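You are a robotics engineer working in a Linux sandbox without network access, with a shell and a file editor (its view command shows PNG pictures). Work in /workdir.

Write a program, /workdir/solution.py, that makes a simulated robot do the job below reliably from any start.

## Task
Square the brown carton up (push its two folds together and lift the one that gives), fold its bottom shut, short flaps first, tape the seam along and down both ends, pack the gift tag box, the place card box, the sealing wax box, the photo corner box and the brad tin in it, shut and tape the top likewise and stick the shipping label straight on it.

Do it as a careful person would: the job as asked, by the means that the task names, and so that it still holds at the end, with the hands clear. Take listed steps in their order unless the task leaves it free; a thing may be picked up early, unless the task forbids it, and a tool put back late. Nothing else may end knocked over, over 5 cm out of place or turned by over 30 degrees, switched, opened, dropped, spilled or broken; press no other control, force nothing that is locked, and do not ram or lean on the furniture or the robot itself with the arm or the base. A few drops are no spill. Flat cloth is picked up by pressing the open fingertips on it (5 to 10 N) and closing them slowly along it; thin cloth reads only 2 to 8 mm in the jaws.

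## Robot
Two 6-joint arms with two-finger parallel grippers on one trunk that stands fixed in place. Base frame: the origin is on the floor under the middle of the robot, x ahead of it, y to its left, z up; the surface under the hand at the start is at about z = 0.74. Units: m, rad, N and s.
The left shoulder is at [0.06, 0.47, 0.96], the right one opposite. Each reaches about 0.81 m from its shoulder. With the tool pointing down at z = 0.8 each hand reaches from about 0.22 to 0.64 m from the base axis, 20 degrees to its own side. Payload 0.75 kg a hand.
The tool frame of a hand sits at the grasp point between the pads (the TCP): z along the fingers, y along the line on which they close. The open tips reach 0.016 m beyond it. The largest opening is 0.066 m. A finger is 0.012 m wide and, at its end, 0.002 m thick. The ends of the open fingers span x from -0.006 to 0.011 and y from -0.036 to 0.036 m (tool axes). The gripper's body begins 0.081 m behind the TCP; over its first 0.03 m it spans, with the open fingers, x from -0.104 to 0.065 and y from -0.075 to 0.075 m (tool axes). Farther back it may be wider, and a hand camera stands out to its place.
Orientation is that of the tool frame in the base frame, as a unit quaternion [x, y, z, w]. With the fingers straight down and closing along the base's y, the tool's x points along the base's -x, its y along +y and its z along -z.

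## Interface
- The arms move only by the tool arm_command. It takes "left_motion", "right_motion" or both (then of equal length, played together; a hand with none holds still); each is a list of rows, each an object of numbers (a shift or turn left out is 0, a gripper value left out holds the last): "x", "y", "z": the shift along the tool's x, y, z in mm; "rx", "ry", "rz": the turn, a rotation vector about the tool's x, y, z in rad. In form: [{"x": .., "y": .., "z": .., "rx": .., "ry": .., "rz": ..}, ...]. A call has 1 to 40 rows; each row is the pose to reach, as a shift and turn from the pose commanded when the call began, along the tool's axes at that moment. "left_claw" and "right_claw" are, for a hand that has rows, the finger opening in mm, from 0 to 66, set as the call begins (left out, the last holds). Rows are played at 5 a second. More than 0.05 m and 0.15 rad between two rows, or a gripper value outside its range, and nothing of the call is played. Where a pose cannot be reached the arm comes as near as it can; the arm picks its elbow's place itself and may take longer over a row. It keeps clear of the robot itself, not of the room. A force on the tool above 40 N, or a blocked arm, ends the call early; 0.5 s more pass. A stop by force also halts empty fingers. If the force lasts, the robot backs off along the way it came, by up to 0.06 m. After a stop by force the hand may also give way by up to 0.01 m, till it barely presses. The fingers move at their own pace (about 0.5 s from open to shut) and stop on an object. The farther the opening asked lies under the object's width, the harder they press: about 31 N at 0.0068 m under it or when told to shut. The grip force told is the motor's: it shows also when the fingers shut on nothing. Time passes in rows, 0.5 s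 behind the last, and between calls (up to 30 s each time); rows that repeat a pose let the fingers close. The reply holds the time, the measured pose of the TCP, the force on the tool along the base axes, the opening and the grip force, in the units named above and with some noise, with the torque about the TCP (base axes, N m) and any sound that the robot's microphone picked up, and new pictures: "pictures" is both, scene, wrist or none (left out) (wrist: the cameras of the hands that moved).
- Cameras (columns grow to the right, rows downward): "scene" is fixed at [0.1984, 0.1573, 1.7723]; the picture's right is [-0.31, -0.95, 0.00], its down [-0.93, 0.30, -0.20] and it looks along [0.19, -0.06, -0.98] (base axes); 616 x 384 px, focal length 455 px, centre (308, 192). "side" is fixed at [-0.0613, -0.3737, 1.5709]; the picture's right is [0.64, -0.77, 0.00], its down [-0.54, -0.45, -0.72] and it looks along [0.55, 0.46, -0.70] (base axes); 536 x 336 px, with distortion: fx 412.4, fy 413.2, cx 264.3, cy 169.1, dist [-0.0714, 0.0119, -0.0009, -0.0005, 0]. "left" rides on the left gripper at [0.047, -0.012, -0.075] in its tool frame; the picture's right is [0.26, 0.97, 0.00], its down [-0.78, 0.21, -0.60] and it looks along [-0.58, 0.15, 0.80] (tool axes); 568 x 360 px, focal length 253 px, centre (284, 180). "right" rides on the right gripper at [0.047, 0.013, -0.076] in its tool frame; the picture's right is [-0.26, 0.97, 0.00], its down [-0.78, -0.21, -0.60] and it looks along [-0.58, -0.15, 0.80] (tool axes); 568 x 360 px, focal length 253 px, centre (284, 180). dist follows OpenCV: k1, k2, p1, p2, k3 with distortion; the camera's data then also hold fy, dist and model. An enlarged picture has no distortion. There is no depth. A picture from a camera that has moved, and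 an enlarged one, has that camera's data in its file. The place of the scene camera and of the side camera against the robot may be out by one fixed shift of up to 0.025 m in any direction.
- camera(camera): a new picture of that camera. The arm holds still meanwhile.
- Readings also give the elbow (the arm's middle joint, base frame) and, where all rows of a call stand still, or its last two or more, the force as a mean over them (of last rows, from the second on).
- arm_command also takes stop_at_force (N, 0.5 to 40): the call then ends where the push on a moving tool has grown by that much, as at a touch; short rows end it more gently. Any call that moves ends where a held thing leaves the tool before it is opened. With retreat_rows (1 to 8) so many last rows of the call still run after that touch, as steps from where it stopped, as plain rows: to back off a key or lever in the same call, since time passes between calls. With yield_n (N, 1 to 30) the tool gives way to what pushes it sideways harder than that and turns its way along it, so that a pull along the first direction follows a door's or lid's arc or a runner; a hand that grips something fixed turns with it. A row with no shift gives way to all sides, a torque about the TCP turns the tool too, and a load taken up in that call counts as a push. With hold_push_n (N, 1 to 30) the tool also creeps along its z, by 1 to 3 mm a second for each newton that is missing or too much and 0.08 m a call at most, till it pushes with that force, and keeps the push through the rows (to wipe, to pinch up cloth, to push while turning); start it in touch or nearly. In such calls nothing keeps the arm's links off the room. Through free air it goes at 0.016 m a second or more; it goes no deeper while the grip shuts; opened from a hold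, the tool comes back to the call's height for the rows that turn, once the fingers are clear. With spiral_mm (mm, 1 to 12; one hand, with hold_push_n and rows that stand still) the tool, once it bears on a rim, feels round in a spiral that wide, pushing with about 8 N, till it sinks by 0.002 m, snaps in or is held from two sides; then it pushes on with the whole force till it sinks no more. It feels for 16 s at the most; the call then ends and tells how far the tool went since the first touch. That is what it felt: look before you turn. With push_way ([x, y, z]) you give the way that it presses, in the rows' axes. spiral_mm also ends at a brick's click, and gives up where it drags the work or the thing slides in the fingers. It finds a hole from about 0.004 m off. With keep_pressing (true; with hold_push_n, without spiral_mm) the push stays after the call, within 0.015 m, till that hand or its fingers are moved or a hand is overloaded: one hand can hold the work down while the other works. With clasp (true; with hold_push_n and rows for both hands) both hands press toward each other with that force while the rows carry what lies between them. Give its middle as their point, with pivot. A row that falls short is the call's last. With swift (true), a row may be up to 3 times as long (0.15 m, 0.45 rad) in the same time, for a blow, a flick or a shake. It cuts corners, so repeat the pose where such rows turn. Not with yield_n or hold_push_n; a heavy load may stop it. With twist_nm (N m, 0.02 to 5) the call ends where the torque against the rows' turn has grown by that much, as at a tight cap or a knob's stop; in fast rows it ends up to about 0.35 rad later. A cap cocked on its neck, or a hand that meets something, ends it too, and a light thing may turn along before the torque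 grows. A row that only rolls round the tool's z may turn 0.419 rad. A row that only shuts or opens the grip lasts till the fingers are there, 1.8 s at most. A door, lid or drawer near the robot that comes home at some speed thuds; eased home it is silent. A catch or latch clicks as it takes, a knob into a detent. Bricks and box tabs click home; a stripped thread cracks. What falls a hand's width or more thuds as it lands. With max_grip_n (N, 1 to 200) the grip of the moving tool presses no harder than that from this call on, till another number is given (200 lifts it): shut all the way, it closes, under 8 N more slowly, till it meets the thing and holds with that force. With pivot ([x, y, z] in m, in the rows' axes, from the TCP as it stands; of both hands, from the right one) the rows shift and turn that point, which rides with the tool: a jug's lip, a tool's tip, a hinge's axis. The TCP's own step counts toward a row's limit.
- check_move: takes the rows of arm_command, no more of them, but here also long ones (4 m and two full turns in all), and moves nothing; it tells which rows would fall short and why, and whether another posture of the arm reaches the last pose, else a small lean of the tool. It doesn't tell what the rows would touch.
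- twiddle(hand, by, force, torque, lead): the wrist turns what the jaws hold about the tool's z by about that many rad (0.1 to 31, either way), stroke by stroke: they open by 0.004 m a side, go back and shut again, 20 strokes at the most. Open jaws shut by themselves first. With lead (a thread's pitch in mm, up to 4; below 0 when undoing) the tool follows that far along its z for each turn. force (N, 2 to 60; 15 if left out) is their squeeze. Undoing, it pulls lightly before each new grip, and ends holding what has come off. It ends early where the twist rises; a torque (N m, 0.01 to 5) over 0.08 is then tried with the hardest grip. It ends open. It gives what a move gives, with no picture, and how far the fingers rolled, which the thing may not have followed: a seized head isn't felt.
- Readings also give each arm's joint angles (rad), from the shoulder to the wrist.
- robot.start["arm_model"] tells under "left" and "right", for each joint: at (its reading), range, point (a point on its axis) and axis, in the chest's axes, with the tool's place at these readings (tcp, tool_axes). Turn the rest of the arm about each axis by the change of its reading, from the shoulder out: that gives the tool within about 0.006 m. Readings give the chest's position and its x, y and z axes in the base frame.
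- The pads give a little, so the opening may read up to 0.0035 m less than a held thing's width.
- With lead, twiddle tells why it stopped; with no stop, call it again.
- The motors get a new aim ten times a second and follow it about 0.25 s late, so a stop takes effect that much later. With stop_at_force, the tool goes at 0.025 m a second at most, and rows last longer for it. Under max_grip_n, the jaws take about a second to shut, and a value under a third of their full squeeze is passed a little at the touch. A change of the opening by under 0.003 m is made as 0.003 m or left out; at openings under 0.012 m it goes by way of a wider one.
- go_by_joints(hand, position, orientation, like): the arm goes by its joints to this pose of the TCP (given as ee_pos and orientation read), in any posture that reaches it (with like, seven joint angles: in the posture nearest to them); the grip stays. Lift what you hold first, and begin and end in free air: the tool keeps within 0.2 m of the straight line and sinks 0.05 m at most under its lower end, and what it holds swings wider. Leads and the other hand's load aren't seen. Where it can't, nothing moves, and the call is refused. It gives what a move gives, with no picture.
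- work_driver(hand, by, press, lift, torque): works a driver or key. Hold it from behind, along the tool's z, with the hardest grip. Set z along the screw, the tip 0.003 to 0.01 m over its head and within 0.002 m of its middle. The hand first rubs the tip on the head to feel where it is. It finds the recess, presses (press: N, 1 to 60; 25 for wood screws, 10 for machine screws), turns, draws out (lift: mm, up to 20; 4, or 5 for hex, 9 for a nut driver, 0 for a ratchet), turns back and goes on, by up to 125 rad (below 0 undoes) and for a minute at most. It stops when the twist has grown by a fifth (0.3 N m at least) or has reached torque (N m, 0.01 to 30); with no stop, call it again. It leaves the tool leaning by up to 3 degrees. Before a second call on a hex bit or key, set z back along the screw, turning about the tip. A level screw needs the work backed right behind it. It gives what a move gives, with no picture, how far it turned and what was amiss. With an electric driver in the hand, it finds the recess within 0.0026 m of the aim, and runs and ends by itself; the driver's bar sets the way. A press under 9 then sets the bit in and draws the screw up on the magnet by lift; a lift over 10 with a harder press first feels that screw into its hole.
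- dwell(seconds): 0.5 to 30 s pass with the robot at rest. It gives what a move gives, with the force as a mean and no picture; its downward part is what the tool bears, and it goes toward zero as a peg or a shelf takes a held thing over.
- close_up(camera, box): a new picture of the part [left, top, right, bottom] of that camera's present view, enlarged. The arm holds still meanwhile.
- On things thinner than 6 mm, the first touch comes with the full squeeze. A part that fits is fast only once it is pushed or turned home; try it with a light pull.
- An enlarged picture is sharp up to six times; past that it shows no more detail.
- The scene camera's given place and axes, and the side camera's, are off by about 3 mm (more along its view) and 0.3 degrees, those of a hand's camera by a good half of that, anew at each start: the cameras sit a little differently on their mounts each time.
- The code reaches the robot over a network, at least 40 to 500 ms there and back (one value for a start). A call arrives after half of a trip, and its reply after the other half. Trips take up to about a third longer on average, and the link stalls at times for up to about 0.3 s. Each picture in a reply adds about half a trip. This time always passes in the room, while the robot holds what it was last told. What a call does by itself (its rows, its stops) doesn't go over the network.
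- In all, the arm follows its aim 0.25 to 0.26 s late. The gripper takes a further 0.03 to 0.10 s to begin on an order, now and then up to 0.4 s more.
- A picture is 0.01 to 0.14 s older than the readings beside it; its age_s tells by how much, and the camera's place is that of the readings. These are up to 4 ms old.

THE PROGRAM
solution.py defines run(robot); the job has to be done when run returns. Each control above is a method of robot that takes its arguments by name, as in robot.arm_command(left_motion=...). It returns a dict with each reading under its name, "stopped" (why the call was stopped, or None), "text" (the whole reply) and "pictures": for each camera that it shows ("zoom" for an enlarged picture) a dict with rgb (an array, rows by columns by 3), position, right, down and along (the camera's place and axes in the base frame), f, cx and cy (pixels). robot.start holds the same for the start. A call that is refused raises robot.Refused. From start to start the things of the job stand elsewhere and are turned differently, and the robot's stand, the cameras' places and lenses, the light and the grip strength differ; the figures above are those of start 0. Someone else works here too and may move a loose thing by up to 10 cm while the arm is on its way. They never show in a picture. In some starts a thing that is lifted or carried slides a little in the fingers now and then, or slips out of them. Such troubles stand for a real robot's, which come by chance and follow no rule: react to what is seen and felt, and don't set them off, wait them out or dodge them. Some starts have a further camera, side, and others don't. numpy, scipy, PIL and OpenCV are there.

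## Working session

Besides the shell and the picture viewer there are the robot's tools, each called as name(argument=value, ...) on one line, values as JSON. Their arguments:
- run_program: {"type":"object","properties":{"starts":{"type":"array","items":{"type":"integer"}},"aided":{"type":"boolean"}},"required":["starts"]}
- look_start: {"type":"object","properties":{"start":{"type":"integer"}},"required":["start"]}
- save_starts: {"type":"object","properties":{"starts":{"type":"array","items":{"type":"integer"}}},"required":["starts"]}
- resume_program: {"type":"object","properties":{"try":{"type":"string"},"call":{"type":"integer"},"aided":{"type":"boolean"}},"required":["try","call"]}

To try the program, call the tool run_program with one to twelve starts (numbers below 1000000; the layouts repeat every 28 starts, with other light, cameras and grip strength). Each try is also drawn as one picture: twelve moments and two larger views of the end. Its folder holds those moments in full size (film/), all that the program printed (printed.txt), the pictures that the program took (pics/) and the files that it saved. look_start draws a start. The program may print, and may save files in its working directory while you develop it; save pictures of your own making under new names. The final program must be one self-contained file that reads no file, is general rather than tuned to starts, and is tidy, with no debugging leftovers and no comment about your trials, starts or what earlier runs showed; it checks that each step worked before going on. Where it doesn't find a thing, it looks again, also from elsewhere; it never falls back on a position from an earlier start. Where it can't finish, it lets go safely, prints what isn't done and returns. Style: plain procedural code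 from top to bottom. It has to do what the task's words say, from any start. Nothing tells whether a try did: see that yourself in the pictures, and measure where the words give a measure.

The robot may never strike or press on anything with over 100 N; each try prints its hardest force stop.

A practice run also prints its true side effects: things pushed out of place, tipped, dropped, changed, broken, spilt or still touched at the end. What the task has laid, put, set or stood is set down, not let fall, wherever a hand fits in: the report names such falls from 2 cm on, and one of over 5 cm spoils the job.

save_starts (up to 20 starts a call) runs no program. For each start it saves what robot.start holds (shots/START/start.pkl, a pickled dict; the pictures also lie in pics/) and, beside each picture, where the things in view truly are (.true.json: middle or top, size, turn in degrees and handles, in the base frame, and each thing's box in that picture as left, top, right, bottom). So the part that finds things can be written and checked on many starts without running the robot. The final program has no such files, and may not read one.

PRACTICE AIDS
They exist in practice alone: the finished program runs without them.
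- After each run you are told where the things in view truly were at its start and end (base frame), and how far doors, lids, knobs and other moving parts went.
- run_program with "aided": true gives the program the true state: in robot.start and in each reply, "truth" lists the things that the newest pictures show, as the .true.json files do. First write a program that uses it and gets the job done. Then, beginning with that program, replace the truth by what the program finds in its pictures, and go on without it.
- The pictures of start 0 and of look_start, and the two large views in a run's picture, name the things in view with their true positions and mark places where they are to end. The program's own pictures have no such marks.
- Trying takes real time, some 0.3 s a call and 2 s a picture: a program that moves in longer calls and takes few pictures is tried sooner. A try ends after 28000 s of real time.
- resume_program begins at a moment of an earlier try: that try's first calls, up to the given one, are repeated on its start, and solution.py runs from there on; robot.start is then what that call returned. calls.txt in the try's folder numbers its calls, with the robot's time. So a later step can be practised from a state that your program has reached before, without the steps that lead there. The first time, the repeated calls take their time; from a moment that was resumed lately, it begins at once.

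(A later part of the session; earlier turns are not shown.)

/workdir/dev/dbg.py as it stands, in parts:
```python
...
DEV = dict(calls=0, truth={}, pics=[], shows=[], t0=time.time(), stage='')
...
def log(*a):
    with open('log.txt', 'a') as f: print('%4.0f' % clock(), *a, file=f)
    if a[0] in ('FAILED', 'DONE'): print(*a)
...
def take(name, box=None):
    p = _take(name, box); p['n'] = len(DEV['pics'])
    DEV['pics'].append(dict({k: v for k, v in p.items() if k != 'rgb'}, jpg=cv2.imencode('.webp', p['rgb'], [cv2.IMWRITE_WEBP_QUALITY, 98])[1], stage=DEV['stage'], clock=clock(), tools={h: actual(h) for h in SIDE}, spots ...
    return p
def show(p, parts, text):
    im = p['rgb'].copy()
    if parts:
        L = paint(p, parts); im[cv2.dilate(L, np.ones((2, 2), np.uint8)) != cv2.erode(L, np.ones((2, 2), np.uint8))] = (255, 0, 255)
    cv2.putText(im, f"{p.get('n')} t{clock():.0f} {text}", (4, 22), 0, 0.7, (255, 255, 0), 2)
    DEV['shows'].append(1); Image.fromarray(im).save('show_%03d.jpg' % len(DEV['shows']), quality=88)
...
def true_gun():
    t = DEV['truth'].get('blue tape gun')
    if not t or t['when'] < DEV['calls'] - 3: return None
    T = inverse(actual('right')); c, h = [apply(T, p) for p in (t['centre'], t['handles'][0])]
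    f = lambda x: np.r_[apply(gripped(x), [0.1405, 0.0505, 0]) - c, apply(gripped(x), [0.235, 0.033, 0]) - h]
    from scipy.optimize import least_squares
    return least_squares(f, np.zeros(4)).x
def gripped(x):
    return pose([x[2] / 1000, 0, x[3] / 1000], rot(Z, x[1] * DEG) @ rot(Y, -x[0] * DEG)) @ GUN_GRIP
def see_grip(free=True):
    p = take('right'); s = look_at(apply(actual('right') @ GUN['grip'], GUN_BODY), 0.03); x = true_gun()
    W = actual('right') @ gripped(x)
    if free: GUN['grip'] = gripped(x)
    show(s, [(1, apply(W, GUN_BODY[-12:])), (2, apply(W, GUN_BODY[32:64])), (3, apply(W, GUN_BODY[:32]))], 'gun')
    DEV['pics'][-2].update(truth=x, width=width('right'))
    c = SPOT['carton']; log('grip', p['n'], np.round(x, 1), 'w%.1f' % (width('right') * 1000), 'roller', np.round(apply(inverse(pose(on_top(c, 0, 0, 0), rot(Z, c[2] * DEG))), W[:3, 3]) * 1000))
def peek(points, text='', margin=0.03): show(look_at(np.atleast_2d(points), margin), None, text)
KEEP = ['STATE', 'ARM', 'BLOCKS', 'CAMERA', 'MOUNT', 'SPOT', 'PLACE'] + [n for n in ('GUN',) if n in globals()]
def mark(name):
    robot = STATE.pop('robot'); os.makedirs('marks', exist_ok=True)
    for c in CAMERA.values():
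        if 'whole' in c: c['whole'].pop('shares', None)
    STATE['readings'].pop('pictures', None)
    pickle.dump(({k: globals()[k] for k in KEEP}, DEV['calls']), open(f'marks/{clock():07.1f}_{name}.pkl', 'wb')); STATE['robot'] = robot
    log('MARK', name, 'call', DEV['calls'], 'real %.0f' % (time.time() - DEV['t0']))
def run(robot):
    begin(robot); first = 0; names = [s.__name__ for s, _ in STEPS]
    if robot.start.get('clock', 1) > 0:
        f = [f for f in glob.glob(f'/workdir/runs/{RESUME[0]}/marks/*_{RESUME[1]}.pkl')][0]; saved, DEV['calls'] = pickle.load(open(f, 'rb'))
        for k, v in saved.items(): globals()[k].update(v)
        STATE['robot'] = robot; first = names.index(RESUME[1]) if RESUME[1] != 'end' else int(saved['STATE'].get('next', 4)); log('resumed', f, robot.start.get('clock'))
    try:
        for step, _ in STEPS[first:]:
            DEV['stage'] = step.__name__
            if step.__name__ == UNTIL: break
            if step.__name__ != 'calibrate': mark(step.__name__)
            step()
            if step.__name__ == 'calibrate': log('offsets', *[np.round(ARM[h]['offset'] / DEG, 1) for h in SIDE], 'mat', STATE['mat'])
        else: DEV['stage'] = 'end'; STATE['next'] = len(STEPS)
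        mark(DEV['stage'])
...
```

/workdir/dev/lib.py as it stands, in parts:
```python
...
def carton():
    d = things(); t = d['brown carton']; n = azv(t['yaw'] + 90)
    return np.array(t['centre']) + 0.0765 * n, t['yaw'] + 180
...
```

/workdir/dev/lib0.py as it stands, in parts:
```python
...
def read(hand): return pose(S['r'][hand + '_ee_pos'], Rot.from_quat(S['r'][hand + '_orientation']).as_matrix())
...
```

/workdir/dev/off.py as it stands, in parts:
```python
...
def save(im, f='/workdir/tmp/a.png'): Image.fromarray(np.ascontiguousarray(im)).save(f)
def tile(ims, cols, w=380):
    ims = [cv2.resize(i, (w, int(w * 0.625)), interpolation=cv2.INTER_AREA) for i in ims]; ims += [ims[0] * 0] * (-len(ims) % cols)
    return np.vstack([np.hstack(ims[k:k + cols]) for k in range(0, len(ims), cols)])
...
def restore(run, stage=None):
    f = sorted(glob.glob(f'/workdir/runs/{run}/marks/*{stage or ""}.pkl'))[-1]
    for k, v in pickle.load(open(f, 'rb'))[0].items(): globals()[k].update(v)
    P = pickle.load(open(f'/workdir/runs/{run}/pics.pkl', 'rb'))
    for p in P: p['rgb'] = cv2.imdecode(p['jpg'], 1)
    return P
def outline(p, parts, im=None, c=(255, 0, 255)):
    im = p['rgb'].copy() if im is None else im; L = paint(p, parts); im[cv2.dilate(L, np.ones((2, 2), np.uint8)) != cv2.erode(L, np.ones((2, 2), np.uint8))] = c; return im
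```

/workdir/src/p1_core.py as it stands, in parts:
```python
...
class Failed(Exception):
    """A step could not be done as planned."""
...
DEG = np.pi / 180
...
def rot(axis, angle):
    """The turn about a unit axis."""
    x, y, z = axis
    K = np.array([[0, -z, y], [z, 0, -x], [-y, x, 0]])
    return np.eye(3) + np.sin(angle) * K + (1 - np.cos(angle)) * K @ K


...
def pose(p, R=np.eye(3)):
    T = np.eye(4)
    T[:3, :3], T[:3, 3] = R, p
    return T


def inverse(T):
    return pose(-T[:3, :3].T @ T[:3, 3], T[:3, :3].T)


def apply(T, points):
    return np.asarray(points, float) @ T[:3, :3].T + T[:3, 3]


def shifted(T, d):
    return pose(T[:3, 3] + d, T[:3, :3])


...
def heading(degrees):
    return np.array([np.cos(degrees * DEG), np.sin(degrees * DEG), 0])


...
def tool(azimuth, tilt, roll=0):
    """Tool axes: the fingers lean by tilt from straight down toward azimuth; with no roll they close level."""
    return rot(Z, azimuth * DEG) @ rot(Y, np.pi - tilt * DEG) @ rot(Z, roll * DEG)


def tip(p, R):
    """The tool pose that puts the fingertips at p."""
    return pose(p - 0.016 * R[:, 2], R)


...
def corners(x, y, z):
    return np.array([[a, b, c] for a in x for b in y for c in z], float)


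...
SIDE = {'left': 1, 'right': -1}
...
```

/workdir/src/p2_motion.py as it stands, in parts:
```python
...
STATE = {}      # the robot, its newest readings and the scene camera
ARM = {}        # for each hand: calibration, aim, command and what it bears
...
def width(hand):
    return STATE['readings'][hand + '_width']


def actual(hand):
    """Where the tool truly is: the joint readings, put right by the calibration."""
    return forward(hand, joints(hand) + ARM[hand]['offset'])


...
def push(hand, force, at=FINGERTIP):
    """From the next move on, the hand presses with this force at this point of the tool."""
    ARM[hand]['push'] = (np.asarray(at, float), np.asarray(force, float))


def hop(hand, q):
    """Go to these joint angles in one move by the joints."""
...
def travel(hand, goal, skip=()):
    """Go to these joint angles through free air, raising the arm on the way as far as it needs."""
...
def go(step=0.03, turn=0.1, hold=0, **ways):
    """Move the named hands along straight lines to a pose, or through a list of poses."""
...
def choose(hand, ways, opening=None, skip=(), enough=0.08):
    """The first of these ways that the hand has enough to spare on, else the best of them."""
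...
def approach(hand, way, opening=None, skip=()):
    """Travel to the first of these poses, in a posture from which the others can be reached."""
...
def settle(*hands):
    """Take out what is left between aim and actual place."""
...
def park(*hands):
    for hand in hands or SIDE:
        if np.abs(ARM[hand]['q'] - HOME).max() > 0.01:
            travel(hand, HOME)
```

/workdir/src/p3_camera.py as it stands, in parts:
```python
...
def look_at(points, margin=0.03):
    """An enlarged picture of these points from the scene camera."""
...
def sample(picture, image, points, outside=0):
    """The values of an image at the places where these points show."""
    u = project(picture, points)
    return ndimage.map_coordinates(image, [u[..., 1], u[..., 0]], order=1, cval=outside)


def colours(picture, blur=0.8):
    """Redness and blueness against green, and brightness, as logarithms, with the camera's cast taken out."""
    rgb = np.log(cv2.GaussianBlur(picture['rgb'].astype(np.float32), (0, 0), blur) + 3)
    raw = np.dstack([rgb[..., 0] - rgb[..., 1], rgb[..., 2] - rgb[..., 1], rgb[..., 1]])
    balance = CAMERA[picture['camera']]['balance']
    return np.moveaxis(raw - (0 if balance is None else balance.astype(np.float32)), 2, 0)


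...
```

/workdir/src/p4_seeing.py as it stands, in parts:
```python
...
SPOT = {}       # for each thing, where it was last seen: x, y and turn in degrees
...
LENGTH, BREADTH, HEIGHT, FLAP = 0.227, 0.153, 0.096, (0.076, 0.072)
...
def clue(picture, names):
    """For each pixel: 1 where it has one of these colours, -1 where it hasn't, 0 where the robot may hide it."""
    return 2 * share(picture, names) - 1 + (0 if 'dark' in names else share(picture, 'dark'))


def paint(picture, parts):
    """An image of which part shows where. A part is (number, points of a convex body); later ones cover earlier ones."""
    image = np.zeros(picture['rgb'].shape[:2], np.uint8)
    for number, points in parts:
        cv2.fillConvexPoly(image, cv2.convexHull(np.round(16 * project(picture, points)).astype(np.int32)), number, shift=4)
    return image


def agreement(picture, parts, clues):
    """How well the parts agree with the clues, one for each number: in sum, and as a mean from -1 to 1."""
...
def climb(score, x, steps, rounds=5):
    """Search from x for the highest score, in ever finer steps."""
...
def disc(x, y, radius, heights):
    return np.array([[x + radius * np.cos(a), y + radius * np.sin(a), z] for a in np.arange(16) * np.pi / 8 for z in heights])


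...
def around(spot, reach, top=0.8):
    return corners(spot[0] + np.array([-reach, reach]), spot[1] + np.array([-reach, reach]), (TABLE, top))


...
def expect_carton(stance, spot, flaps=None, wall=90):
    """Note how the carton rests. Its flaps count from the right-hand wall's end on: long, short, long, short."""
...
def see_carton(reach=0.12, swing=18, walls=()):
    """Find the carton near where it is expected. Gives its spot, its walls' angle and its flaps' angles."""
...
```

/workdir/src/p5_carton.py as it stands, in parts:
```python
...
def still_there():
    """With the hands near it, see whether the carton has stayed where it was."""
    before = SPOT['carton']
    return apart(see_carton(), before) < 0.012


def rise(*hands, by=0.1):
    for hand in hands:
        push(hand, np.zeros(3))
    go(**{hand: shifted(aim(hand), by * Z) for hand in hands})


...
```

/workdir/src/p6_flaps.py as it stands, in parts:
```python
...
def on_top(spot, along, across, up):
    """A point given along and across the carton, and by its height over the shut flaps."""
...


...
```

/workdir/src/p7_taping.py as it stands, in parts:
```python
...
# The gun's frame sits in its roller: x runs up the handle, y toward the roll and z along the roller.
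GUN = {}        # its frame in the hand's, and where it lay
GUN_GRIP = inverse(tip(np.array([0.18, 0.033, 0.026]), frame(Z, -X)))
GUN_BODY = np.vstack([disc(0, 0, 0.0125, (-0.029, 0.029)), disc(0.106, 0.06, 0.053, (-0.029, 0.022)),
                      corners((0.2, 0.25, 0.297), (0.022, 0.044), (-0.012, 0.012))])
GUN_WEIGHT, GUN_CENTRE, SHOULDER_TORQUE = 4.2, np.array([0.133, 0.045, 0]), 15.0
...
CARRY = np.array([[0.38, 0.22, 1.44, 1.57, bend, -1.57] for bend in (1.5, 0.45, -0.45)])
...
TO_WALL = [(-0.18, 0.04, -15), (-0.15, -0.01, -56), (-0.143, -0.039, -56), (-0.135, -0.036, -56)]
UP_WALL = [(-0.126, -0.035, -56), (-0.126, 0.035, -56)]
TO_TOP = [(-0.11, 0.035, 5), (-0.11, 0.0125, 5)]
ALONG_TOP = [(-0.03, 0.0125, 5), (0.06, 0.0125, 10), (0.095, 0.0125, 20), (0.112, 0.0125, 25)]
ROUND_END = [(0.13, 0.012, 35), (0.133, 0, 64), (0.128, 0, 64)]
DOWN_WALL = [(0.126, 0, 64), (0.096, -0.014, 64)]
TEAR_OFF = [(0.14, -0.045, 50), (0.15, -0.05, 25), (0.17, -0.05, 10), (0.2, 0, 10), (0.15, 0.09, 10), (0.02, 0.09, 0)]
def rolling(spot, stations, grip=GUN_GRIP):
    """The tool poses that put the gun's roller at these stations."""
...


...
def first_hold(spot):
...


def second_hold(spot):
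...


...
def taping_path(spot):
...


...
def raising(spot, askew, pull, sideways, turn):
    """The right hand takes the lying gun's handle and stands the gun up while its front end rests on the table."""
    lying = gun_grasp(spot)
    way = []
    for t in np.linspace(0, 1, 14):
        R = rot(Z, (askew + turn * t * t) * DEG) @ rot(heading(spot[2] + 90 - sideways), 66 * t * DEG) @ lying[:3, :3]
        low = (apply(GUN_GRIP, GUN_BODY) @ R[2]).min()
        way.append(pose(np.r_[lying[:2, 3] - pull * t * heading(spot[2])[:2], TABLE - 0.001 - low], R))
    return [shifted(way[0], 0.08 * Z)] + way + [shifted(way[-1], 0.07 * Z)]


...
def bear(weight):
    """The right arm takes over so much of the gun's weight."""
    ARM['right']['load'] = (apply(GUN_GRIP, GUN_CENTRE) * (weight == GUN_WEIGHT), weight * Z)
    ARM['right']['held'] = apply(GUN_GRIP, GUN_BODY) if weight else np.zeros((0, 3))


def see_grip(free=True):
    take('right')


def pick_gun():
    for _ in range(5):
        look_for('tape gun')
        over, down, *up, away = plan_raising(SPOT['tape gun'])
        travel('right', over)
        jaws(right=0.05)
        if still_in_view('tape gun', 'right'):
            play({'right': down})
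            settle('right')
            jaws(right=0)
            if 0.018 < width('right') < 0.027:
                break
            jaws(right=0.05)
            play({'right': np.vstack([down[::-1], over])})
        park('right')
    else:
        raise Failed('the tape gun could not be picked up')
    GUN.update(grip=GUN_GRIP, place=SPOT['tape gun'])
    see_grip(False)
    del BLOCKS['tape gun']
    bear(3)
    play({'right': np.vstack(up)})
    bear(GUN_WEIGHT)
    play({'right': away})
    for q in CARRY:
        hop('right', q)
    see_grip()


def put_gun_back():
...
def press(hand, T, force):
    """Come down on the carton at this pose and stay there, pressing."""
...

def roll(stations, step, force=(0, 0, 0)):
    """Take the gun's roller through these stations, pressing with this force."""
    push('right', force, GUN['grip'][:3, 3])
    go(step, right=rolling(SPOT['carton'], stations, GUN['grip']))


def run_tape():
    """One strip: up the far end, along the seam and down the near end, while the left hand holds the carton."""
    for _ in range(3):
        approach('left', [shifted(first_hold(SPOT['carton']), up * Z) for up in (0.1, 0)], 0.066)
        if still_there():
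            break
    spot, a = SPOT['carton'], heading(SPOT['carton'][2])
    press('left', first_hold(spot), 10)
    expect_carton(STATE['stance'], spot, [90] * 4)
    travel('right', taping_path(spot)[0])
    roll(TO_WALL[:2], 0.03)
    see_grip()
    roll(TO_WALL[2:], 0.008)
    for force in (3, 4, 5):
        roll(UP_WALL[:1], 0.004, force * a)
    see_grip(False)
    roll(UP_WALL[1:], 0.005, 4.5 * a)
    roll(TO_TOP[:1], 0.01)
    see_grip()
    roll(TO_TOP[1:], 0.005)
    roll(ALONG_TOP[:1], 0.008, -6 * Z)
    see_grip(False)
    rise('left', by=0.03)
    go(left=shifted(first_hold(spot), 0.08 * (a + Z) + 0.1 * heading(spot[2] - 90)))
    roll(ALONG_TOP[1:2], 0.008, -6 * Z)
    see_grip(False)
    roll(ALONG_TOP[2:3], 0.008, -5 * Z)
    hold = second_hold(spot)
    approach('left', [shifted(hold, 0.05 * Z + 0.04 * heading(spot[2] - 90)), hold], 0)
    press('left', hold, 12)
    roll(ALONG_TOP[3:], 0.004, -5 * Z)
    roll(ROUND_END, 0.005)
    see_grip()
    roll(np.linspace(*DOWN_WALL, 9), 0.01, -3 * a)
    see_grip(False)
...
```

View /workdir/tmp/a.png

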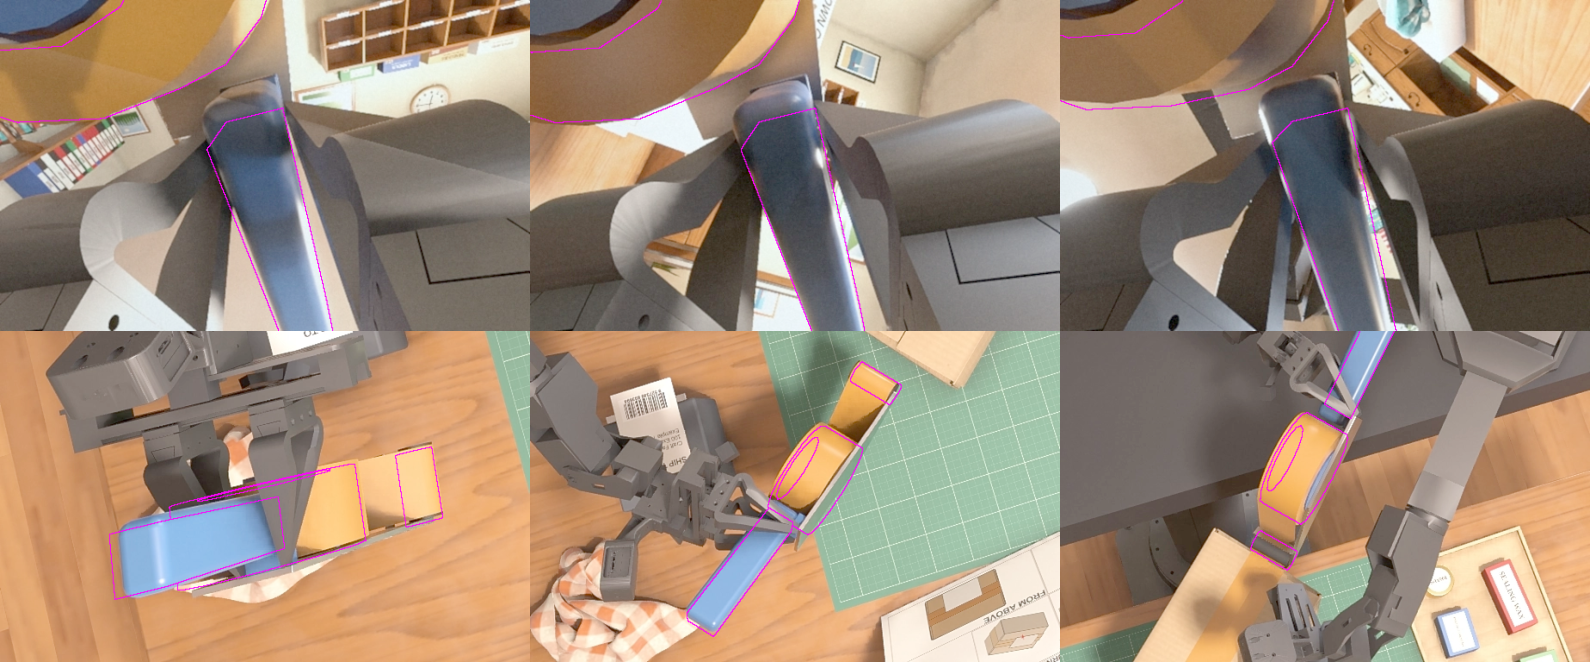

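```bash
cd /workdir; python3 - <<'EOF'
p='/workdir/src/p7_taping.py'; s=open(p).read()
i=s.index('def see_grip'); j=s.index('def pick_gun')
s=s[:i]+'''def gripped(x):
    """The gun's frame in the hand's, if it has pitched and twisted by x[:2] degrees and slid by x[2:] mm."""
    return pose([x[2] / 1000, 0, x[3] / 1000], rot(Z, x[1] * DEG) @ rot(Y, -x[0] * DEG)) @ GUN_GRIP


def gun_parts(picture, T):
    """The roll with its hub, and the handle, the nearer one last."""
    eye = apply(inverse(T), picture['pose'][:3, 3])
    roll_parts = [(2, disc(0.106, 0.06, 0.053, (-0.024, 0.024))), (1, disc(0.106, 0.06, 0.035, (0.024 * np.sign(eye[2]),)))]
    handle = [(1, np.vstack([corners((0.172, 0.29), (0.022, 0.044), (-0.014, 0.014)), corners((0.167, 0.294), (0.026, 0.04), (-0.01, 0.01))]))]
    return [(number, apply(T, points)) for number, points in (roll_parts + handle if eye[0] > 0.16 else handle + roll_parts)]


def fit_grip(pictures, T, guess):
    clues = [[clue(picture, names) for names in ('blue', 'orange wood')] for picture in pictures]
    areas = [np.count_nonzero(paint(picture, gun_parts(picture, T @ gripped(guess)))) + 1 for picture in pictures]

    def score(x):
        seen = sum(agreement(picture, gun_parts(picture, T @ gripped(x)), fields)[0] / area for picture, fields, area in zip(pictures, clues, areas))
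        return seen - 0.002 * np.sum(((x - [guess[0], 0, guess[2], guess[3]]) / [10, 1.5, 8, 3]) ** 2)

    x = max((climb(score, guess + [pitch, 0, 0, 0], [4, 1, 4, 2], 4) for pitch in (0, 10)), key=score)
    return x, score(x)


def see_grip(free=True):
    """See how the gun sits in the hand."""
    T = actual('right')
    GUN['seat'] = fit_grip([take('right'), look_at(apply(T @ gripped(GUN['seat']), GUN_BODY), 0.04)], T, GUN['seat'])[0]


'''+s[j:]
open(p,'w').write(s)
EOF
cat > tmp/g2.py <<'EOF'
exec(open('/workdir/dev/off.py').read())
ims=[]
for run in sys.argv[1:]:
  P=restore(run)
  for k,p in enumerate(P):
    if 'truth' in p and abs(p['truth'][1])<2:
        t=time.time(); T=p['tools']['right']; x,m=fit_grip(P[k:k+2],T,np.array([5.,0,0,0])); d=(T@gripped(x)-T@gripped(p['truth']))[:3,3]@T[:3,:3]
        print(k,np.round(p['truth'],1),np.round(x,1),'m%.2f'%m,'roller err',np.round(d*1000,1),'%.1f'%(time.time()-t))
        if k in (5,8,12):
          for q in P[k:k+2]:
            im=np.dstack([clue(q,'orange wood'),0*clue(q,'blue'),clue(q,'blue')]); ims.append(outline(q,gun_parts(q,T@gripped(x)),(127+127*im).astype(np.uint8),(255,255,255)))
save(tile(ims[::2]+ims[1::2],3,400))
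EOF
python3 tmp/g2.py 101_start17 | sed 's/  */ /g'
```

```text
5 [10.5 0.1 5.3 2.8] [8. 0.1 6.5 0.8] m1.11 roller err [ 2. 0.1 -10. ] 0.3
8 [10.5 0.1 4.3 3.3] [ 8.5 -0.1 7. 0. ] m0.90 roller err [ 3.5 -0.6 -9.6] 0.2
12 [14.6 -0.1 5.5 4.2] [10. 0.2 8. 4.5] m0.91 roller err [ 4.6 1.1 -13.9] 0.2
14 [13.7 -0.1 5.3 3.4] [12. 0. 7. 1.8] m1.18 roller err [ 2.5 0.4 -7. ] 0.2
16 [13.5 -0.4 6. 3.9] [11. 0. 8. 3.] m1.31 roller err [ 3.1 1.1 -8.8] 0.2
18 [14.7 0.2 4.1 2.6] [13. 0.5 8. 1. ] m1.15 roller err [ 4.7 0.9 -6.7] 0.2
22 [11.4 0.8 3.1 4.1] [10.5 0.1 5. 1.5] m1.18 roller err [ 2.6 -2.1 -5.5] 0.2
```

View /workdir/tmp/a.png

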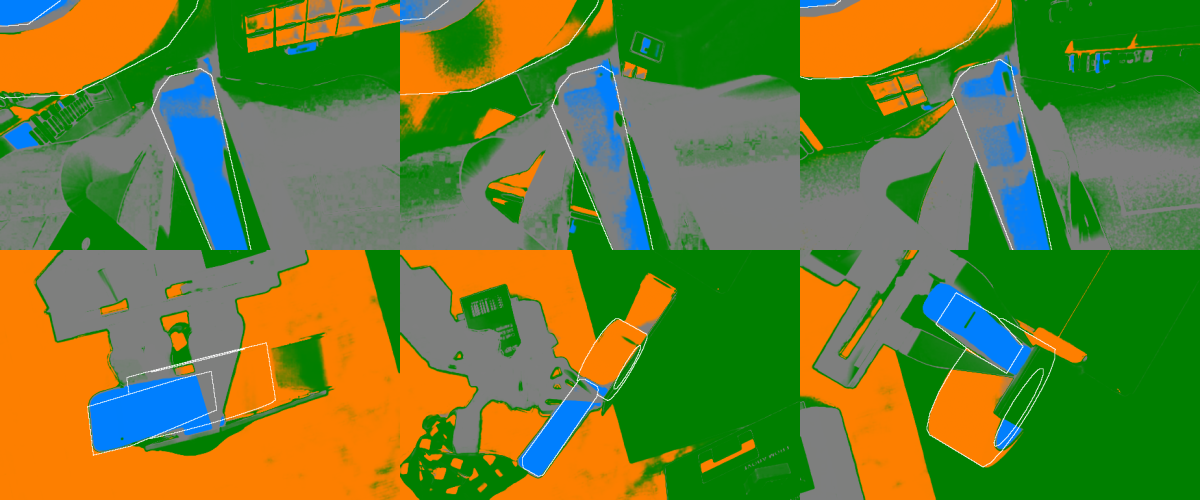

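```bash
cd /workdir; python3 - <<'EOF'
p='/workdir/src/p7_taping.py'; s=open(p).read()
i=s.index('def gun_parts'); j=s.index('def see_grip')
s=s[:i]+'''def gun_parts(picture, T):
    """The blue handle and hub, the orange roll and the shiny side plate, which may show any colour; nearer ones last."""
    eye = apply(inverse(T), picture['pose'][:3, 3])
    handle = np.vstack([corners((0.172, 0.29), (0.022, 0.044), (-0.0145, 0.0145)), corners((0.167, 0.294), (0.026, 0.04), (-0.01, 0.01))])
    parts = [(2, disc(0.106, 0.06, 0.053, (-0.024, 0.024))), (1, disc(0.106, 0.06, 0.035, (0.024 * np.sign(eye[2]),)))]
    parts.insert(2 * int(eye[0] > 0.16), (1, handle))
    if eye[2] > 0.027:
        parts.append((3, np.vstack([disc(0, 0, 0.015, (0.027,)), disc(0.106, 0.06, 0.03, (0.027,)), corners((0.19,), (0.02, 0.046), (0.027,))])))
    return [(number, apply(T, points)) for number, points in parts]


def fit_grip(pictures, T, guess):
    clues = [[clue(picture, names) for names in ('blue', 'orange wood')] for picture in pictures]
    for picture, fields in zip(pictures, clues):
        image = paint(picture, gun_parts(picture, T @ gripped(guess)))
        for number, weight in enumerate((1, 0.4)):
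            fields[number] = fields[number] * weight / (np.count_nonzero(image == number + 1) + 2000)

    def score(x):
        seen = sum(agreement(picture, gun_parts(picture, T @ gripped(x)), fields)[0] for picture, fields in zip(pictures, clues))
        return seen - 0.002 * np.sum(((x - [guess[0], 0, guess[2], guess[3]]) / [15, 1.5, 10, 4]) ** 2)

    x = max((climb(score, guess + [pitch, 0, 0, 0], [4, 1, 4, 2], 2) for pitch in (0, 10)), key=score)
    x = minimize(lambda y: -score(y), x, method='Nelder-Mead', options=dict(initial_simplex=x + 2 * np.eye(5, 4), maxfev=150)).x
    STATE['score'] = score
    return x, score(x)


'''+s[j:]
open(p,'w').write(s)
EOF
sed -i "s/'m%.2f'%m,/'m%.3f %.3f'%(m,STATE['score'](p['truth'])),/" tmp/g2.py; python3 tmp/g2.py 101_start17 | sed 's/  */ /g'
```

```text
5 [10.5 0.1 5.3 2.8] [ 8.8 -0.2 6. 1.1] m1.479 1.449 roller err [ 1.5 -1. -7. ] 0.3
8 [10.5 0.1 4.3 3.3] [9.7 0.5 5.9 0.9] m1.133 1.062 roller err [ 1.8 1.2 -5. ] 0.3
12 [14.6 -0.1 5.5 4.2] [15.3 -0.5 6.1 2.2] m1.544 1.513 roller err [ 0.3 -1.2 0.2] 0.3
14 [13.7 -0.1 5.3 3.4] [14.1 -0.1 5.9 2. ] m1.621 1.603 roller err [ 0.4 0.1 -0.2] 0.3
16 [13.5 -0.4 6. 3.9] [13.6 -1. 6.8 3.8] m1.632 1.627 roller err [ 1.1 -1.8 -0. ] 0.3
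18 [14.7 0.2 4.1 2.6] [13.7 1.7 5.8 3.1] m1.207 1.132 roller err [ 1.4 4.6 -2.5] 0.3
22 [11.4 0.8 3.1 4.1] [12.5 0.1 3.2 3.1] m1.613 1.568 roller err [-0.1 -2.1 2.4] 0.3
```

```bash
cd /workdir; python3 - <<'EOF'
p='/workdir/src/p7_taping.py'; s=open(p).read()
s=s.replace("    STATE['score'] = score\n","")
i=s.index('def see_grip'); j=s.index('def pick_gun')
s=s[:i]+'''def see_grip():
    """See how the gun sits in the hand."""
    T = actual('right')
    if not 0.012 < width('right') < 0.032:
        raise Failed('the tape gun has left the hand')
    GUN['seat'] = fit_grip([take('right'), look_at(apply(T @ gripped(GUN['seat']), GUN_BODY), 0.04)], T, GUN['seat'])[0] * [1, 0, 1, 1]
    bear(GUN_WEIGHT)


'''+s[j:]
s=s.replace('''    ARM['right']['load'] = (apply(GUN_GRIP, GUN_CENTRE) * (weight == GUN_WEIGHT), weight * Z)
    ARM['right']['held'] = apply(GUN_GRIP, GUN_BODY) if weight else np.zeros((0, 3))
''','''    grip = gripped(GUN['seat'])
    ARM['right']['load'] = (apply(grip, GUN_CENTRE) * (weight == GUN_WEIGHT), weight * Z)
    ARM['right']['held'] = apply(grip, GUN_BODY) if weight else np.zeros((0, 3))
''')
s=s.replace("""    GUN.update(grip=GUN_GRIP, place=SPOT['tape gun'])
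    see_grip(False)
""","""    GUN.update(seat=np.array([5., 0, 2, 1]), place=SPOT['tape gun'])
""")
s=s.replace("        hop('right', q)\n    see_grip()\n","        hop('right', q)\n")
s=s.replace("TABLE - 0.001 - low]","TABLE - 0.001 - 0.005 * t - low]")
s=s.replace("# its frame in the hand's, and where it lay","# how it sits in the hand, and where it lay")
s=s.replace("(0.133, 0, 64), (0.128, 0, 64)]\nDOWN_WALL = [(0.126, 0, 64), (0.096, -0.014, 64)]","(0.135, -0.002, 64), (0.131, -0.007, 64)]\nDOWN_WALL = [(0.126, -0.007, 64), (0.098, -0.018, 64)]")
i=s.index('def roll(')
s=s[:i]+'''def roll(stations, step, force=(0, 0, 0)):
    """Take the gun's roller through these stations, pressing with this force."""
    grip = gripped(GUN['seat'])
    push('right', force, grip[:3, 3])
    go(step, right=rolling(SPOT['carton'], stations, grip))


def run_tape():
    """One strip: up the far end, along the seam and down the near end, while the left hand holds the carton."""
    for _ in range(3):
        approach('left', [shifted(first_hold(SPOT['carton']), up * Z) for up in (0.1, 0)], 0.066)
        if still_there():
            break
    spot, a = SPOT['carton'], heading(SPOT['carton'][2])
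    press('left', first_hold(spot), 10)
    expect_carton(STATE['stance'], spot, [90] * 4)
    travel('right', taping_path(spot)[0])
    roll(TO_WALL[:2], 0.03)
    see_grip()
    roll(TO_WALL[2:], 0.008)
    settle('right')
    for force in (3, 4, 5):
        roll(UP_WALL[:1], 0.004, force * a)
    watch()
    roll(UP_WALL[1:], 0.005, 4.5 * a)
    roll(TO_TOP[:1], 0.01)
    see_grip()
    roll(TO_TOP[1:], 0.005)
    roll(ALONG_TOP[:1], 0.008, -6 * Z)
    rise('left', by=0.03)
    go(left=shifted(first_hold(spot), 0.08 * (a + Z) + 0.1 * heading(spot[2] - 90)))
    see_grip()
    roll(ALONG_TOP[1:2], 0.008, -6 * Z)
    roll(ALONG_TOP[2:3], 0.008, -5 * Z)
    see_grip()
    hold = second_hold(spot)
    approach('left', [shifted(hold, 0.05 * Z + 0.04 * heading(spot[2] - 90)), hold], 0)
    press('left', hold, 12)
    roll(ALONG_TOP[3:], 0.004, -5 * Z)
    roll(ROUND_END, 0.008)
    settle('right')
    watch()
    roll(np.linspace(*DOWN_WALL, 9), 0.01, -3 * a)
    watch()
    roll(TEAR_OFF[:1], 0.006)
    roll(TEAR_OFF[1:], 0.015)
    travel('right', CARRY[2])
    rise('left', by=0.06)
    park('left')


def taped_share(picture, places):
    """At what share of these places, each (along, up), the tape shows: it is much less blue than the card beside it."""
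    blue = colours(picture)[1]

    def tone(acrosses):
        return np.array([sample(picture, blue, [on_top(SPOT['carton'], along, across, up) for across in acrosses], np.nan) for along, up in places])

    return np.mean(np.median(tone((-0.007, -0.004, 0.004, 0.007)), 1) < np.median(tone((-0.055, -0.045, 0.045, 0.055)), 1) - 0.17)


def end_taped(hand):
    """Look at the end wall on this hand's side."""
    spot, side = SPOT['carton'], SIDE[hand]
    views = [[tip(on_top(spot, side * (0.16 - 0.0003 * turn), -0.0007 * turn, 0.03), tool(spot[2] + 90 + side * (90 + turn), tilt))]
             for turn in (0, 25, 50) for tilt in (25, 10)]
    approach(hand, choose(hand, views, 0.066), 0.066)
    picture = take(hand)
    park(hand)
    return taped_share(picture, [(side * LENGTH / 2, up) for up in np.arange(-0.032, -0.007, 0.004)]) > 0.8


def tape_seam():
    for _ in range(3):
        pick_gun()
        run_tape()
        put_gun_back()
        spot = see_carton()
        top = taped_share(look_at(around(spot, 0.13, 0.91), 0), [(along, 0) for along in np.arange(-0.1, 0.101, 0.01)])
        if all([top > 0.9, end_taped('left'), end_taped('right')]):
            return
    raise Failed('the tape does not hold')
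'''
open(p,'w').write(s)
p='/workdir/dev/dbg.py'; s=open(p).read()
i=s.index('def gripped'); j=s.index('def peek(')
s=s[:i]+'''_see_grip, _taped_share = see_grip, taped_share
def grip_log(tag):
    x = true_gun(); T = actual('right'); c = SPOT['carton']; F = inverse(pose(on_top(c, 0, 0, 0), rot(Z, c[2] * DEG)))
    log(tag, 'seat', np.round(GUN['seat'], 1), 'w%.1f' % (width('right') * 1000), 'roller', np.round(apply(F, (T @ gripped(GUN['seat']))[:3, 3]) * 1000).astype(int), *([] if x is None else ['true', np.round(x, 1), np.round(apply(F, (T @ gripped(x))[:3, 3]) * 1000).astype(int)]))
    return x
def see_grip():
    _see_grip(); x = grip_log('grip %d' % (len(DEV['pics']) - 2)); p = DEV['last']; show(p, gun_parts(p, actual('right') @ gripped(GUN['seat'])), 'gun')
    if x is not None: DEV['pics'][-2].update(truth=x, width=width('right'))
def watch():
    if DEV['truth']: show(look_at(apply(actual('right') @ gripped(GUN['seat']), GUN_BODY), 0.02), None, 'watch')
    grip_log('watch')
def taped_share(p, places):
    v = _taped_share(p, places); log('taped', p['camera'], p['n'], '%.2f' % v)
    show(p, [(1, np.array([on_top(SPOT['carton'], a, c, u) for a, u in (places[0], places[-1]) for c in (-0.024, 0.024)]))], 'tape %.2f' % v); return v
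'''+s[j:]
s=s.replace("p['n'] = len(DEV['pics'])\n","p['n'] = len(DEV['pics']); DEV['last'] = p\n")
open(p,'w').write(s)
EOF
sed -i 's/np.array(\[5.,0,0,0\])/np.array([5.,0,2,1])/; s/m%.3f %.3f.%(m,STATE\[.score.\](p\[.truth.\]))/m%.3f'"'"'%m/' tmp/g2.py; ./mk 100_start17 tape_seam
```

```text
 273 MARK tape_seam call 169 real 104
```

resume_program(try="100_start17", call=169, aided=true)

```text
start 17: the program ran to its end; ended at 375 s after 70 calls; force stops 0; side effects: order carton back bottom is still touched; order tape gun is still touched; picture: runs/102_start17/film.png
truly, at the start (base frame, m): gift tag box middle [0.566, 0.382, 0.759], turned -91.0 degrees; brown carton inside top [0.451, 0.074, 0.818], turned -121.0 degrees; place card box middle [0.569, 0.292, 0.76], turned -85.0 degrees; sealing wax box middle [0.431, 0.377, 0.757], turned -85.0 degrees; photo corner box middle [0.459, 0.288, 0.758], turned -91.0 degrees; brad tin middle [0.379, 0.285, 0.756], turned -88.0 degrees; shipping label middle [0.474, -0.436, 0.815], turned -90.0 degrees; brown carton back bottom flap middle [0.336, -0.032, 0.751], turned to 0.0 degrees (shut 90.0, open 0.0); brown carton back wall middle [0.41, -0.077, 0.751], turned to 178.0 degrees (shut 90.0, open 0.0); brown carton back top flap middle [0.484, -0.121, 0.751], turned to 0.0 degrees (shut 90.0, open 0.0); brown carton front bottom flap middle [0.413, 0.096, 0.742], turned to 0.0 degrees (shut 90.0, open 0.0); brown carton left bottom flap middle [0.434, 0.124, 0.748], turned to 0.0 degrees (shut 90.0, open 0.0); brown carton left wall middle [0.505, 0.082, 0.748], turned to 2.0 degrees (shut 90.0, open 0.0); brown carton front top flap middle [0.561, 0.007, 0.742], turned to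 0.0 degrees (shut 90.0, open 0.0); blue tape gun middle [0.52, -0.252, 0.769], turned 15.0 degrees; order tray middle [0.482, 0.334, 0.745], turned -88.0 degrees
truly, at the end (base frame, m): brown carton middle [0.341, -0.08, 0.864], turned -47.0 degrees; gift tag box middle [0.566, 0.382, 0.759], turned -91.0 degrees; brown carton inside top [0.398, -0.028, 0.906], turned -47.0 degrees; place card box middle [0.569, 0.292, 0.76], turned -85.0 degrees; sealing wax box middle [0.431, 0.377, 0.757], turned -85.0 degrees; photo corner box middle [0.459, 0.288, 0.758], turned -91.0 degrees; brad tin middle [0.379, 0.285, 0.756], turned -88.0 degrees; shipping label middle [0.474, -0.436, 0.815], turned -90.0 degrees; brown carton back bottom flap middle [0.43, -0.006, 0.912], turned to 90.4 degrees (shut 90.0, open 0.0); brown carton back wall middle [0.458, 0.02, 0.864], turned to 92.5 degrees (shut 90.0, open 0.0); brown carton right bottom flap middle [0.451, -0.083, 0.905], turned to 94.8 degrees (shut 90.0, open 0.0); blue tape gun middle [0.422, -0.055, 1.13], turned 73.0 degrees; brown carton front bottom flap middle [0.369, -0.054, 0.912], turned to 90.3 degrees (shut 90.0, open 0.0); brown carton left bottom flap middle [0.349, 0.023, 0.905], turned to 94.5 degrees (shut 90.0, open 0.0); brown carton right wall middle [0.476, -0.112, 0.864], turned to 87.5 degrees (shut 90.0, open 0.0); brown carton back top flap middle [0.458, 0.019, 0.778], turned to 1.1 degrees (shut 90.0, open 0.0)
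truly, parts that move: brown carton back bottom flap turns from 90 (shut) to 0 (open) degrees: 0 at the start, 0 to 90.5 on the way, 90.4 at the end; brown carton back wall turns from 90 (shut) to 0 (open) degrees: 178 at the start, 92.5 to 178 on the way, 92.5 at the end; brown carton back top flap turns from 90 (shut) to 0 (open) degrees: 0 at the start, 0 to 1.5 on the way, 1.1 at the end; brown carton front bottom flap turns from 90 (shut) to 0 (open) degrees: 0 at the start, 0 to 90.4 on the way, 90.3 at the end; brown carton left bottom flap turns from 90 (shut) to 0 (open) degrees: 0 at the start, 0 to 94.5 on the way, 94.5 at the end; brown carton left wall turns from 90 (shut) to 0 (open) degrees: 2 at the start, 2 to 87.5 on the way, 87.5 at the end; brown carton front top flap turns from 90 (shut) to 0 (open) degrees: 0 at the start, 0 to 1 on the way, 1 at the end; brown carton right wall turns from 90 (shut) to 0 (open) degrees: 87.4 at the start, 87.4 to 87.5 on the way, 87.5 at the end
FAILED tape_seam the right arm found no way ['tape_seam:1679', 'run_tape:1650', 'travel:363', 'hop:331', 'hop:331', 'hop:330']
```

```bash
cd /workdir; r=$(ls runs | tail -1); echo $r; cat runs/$r/log.txt | cut -c1-170 | sed 's/  */ /g' | head -50; ./sh $r 4 16 4 390
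```

```text
102_start17
 273 resumed /workdir/runs/100_start17/marks/00272.7_tape_seam.pkl 272.8
 273 MARK tape_seam call 169 real 0
 273 tape gun scene 0 [ 552 -233] 16.0 m0.94
 273 tape gun scene 1 [ 552 -233] 15.8 m0.97
 281 tape gun right 2 [ 552 -236] 14.8 m0.93
 303 carton 3 inverted [398 -32] 132.6 [88 59 96 69 86] m0.78 d [ 1 -1] {'rb': 94, 'fb': 45, 'bb': 45, 'lb': 94, 'lw': 87}
 314 grip 4 seat [10.9 0. 8.2 1.7] w22.0 roller [-150 -20 -9] true [11.8 0.3 4.9 3.9] [-152 -25 -6]
 321 heard: rip
 322 watch seat [10.9 0. 8.2 1.7] w22.3 roller [-122 2 -37] true [11.2 -2.5 6. 3.7] [-127 -2 -43]
 330 grip 7 seat [15.2 -0. 7.1 3.1] w22.0 roller [-113 -17 36] true [14.7 -0.3 6.2 3.9] [-114 -17 37]
 333 SHORT right hand out of reach, approached as far as the arm can: row 4 (row 4: the arm can't take that pose from thi
 333 heard: rip
 336 heard: rip
 337 heard: rip
 340 grip 9 seat [14.3 -0. 7.4 3.3] w22.0 roller [-36 1 11] true [14.2 0.2 6. 3.8] [-35 1 12]
 344 heard: rip, rip, rip
 346 heard: rip
 346 grip 11 seat [14.1 -0. 6.7 3.5] w22.0 roller [90 -1 12] true [13.8 -0.1 6.5 4.1] [89 -1 13]
 357 heard: rip
 364 watch seat [14.1 -0. 6.7 3.5] w22.6 roller [120 14 -9] true [13.2 3.4 6.1 2.4] [127 17 -17]
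 367 watch seat [14.1 -0. 6.7 3.5] w27.6 roller [ 85 14 -18] true [14.7 19.6 9.4 2.5] [125 7 -62]
 374 heard: snap
 374 FAILED tape_seam the right arm found no way ['tape_seam:1679', 'run_tape:1650', 'travel:363', 'hop:331', 'hop:331', 'hop:330']
7
```

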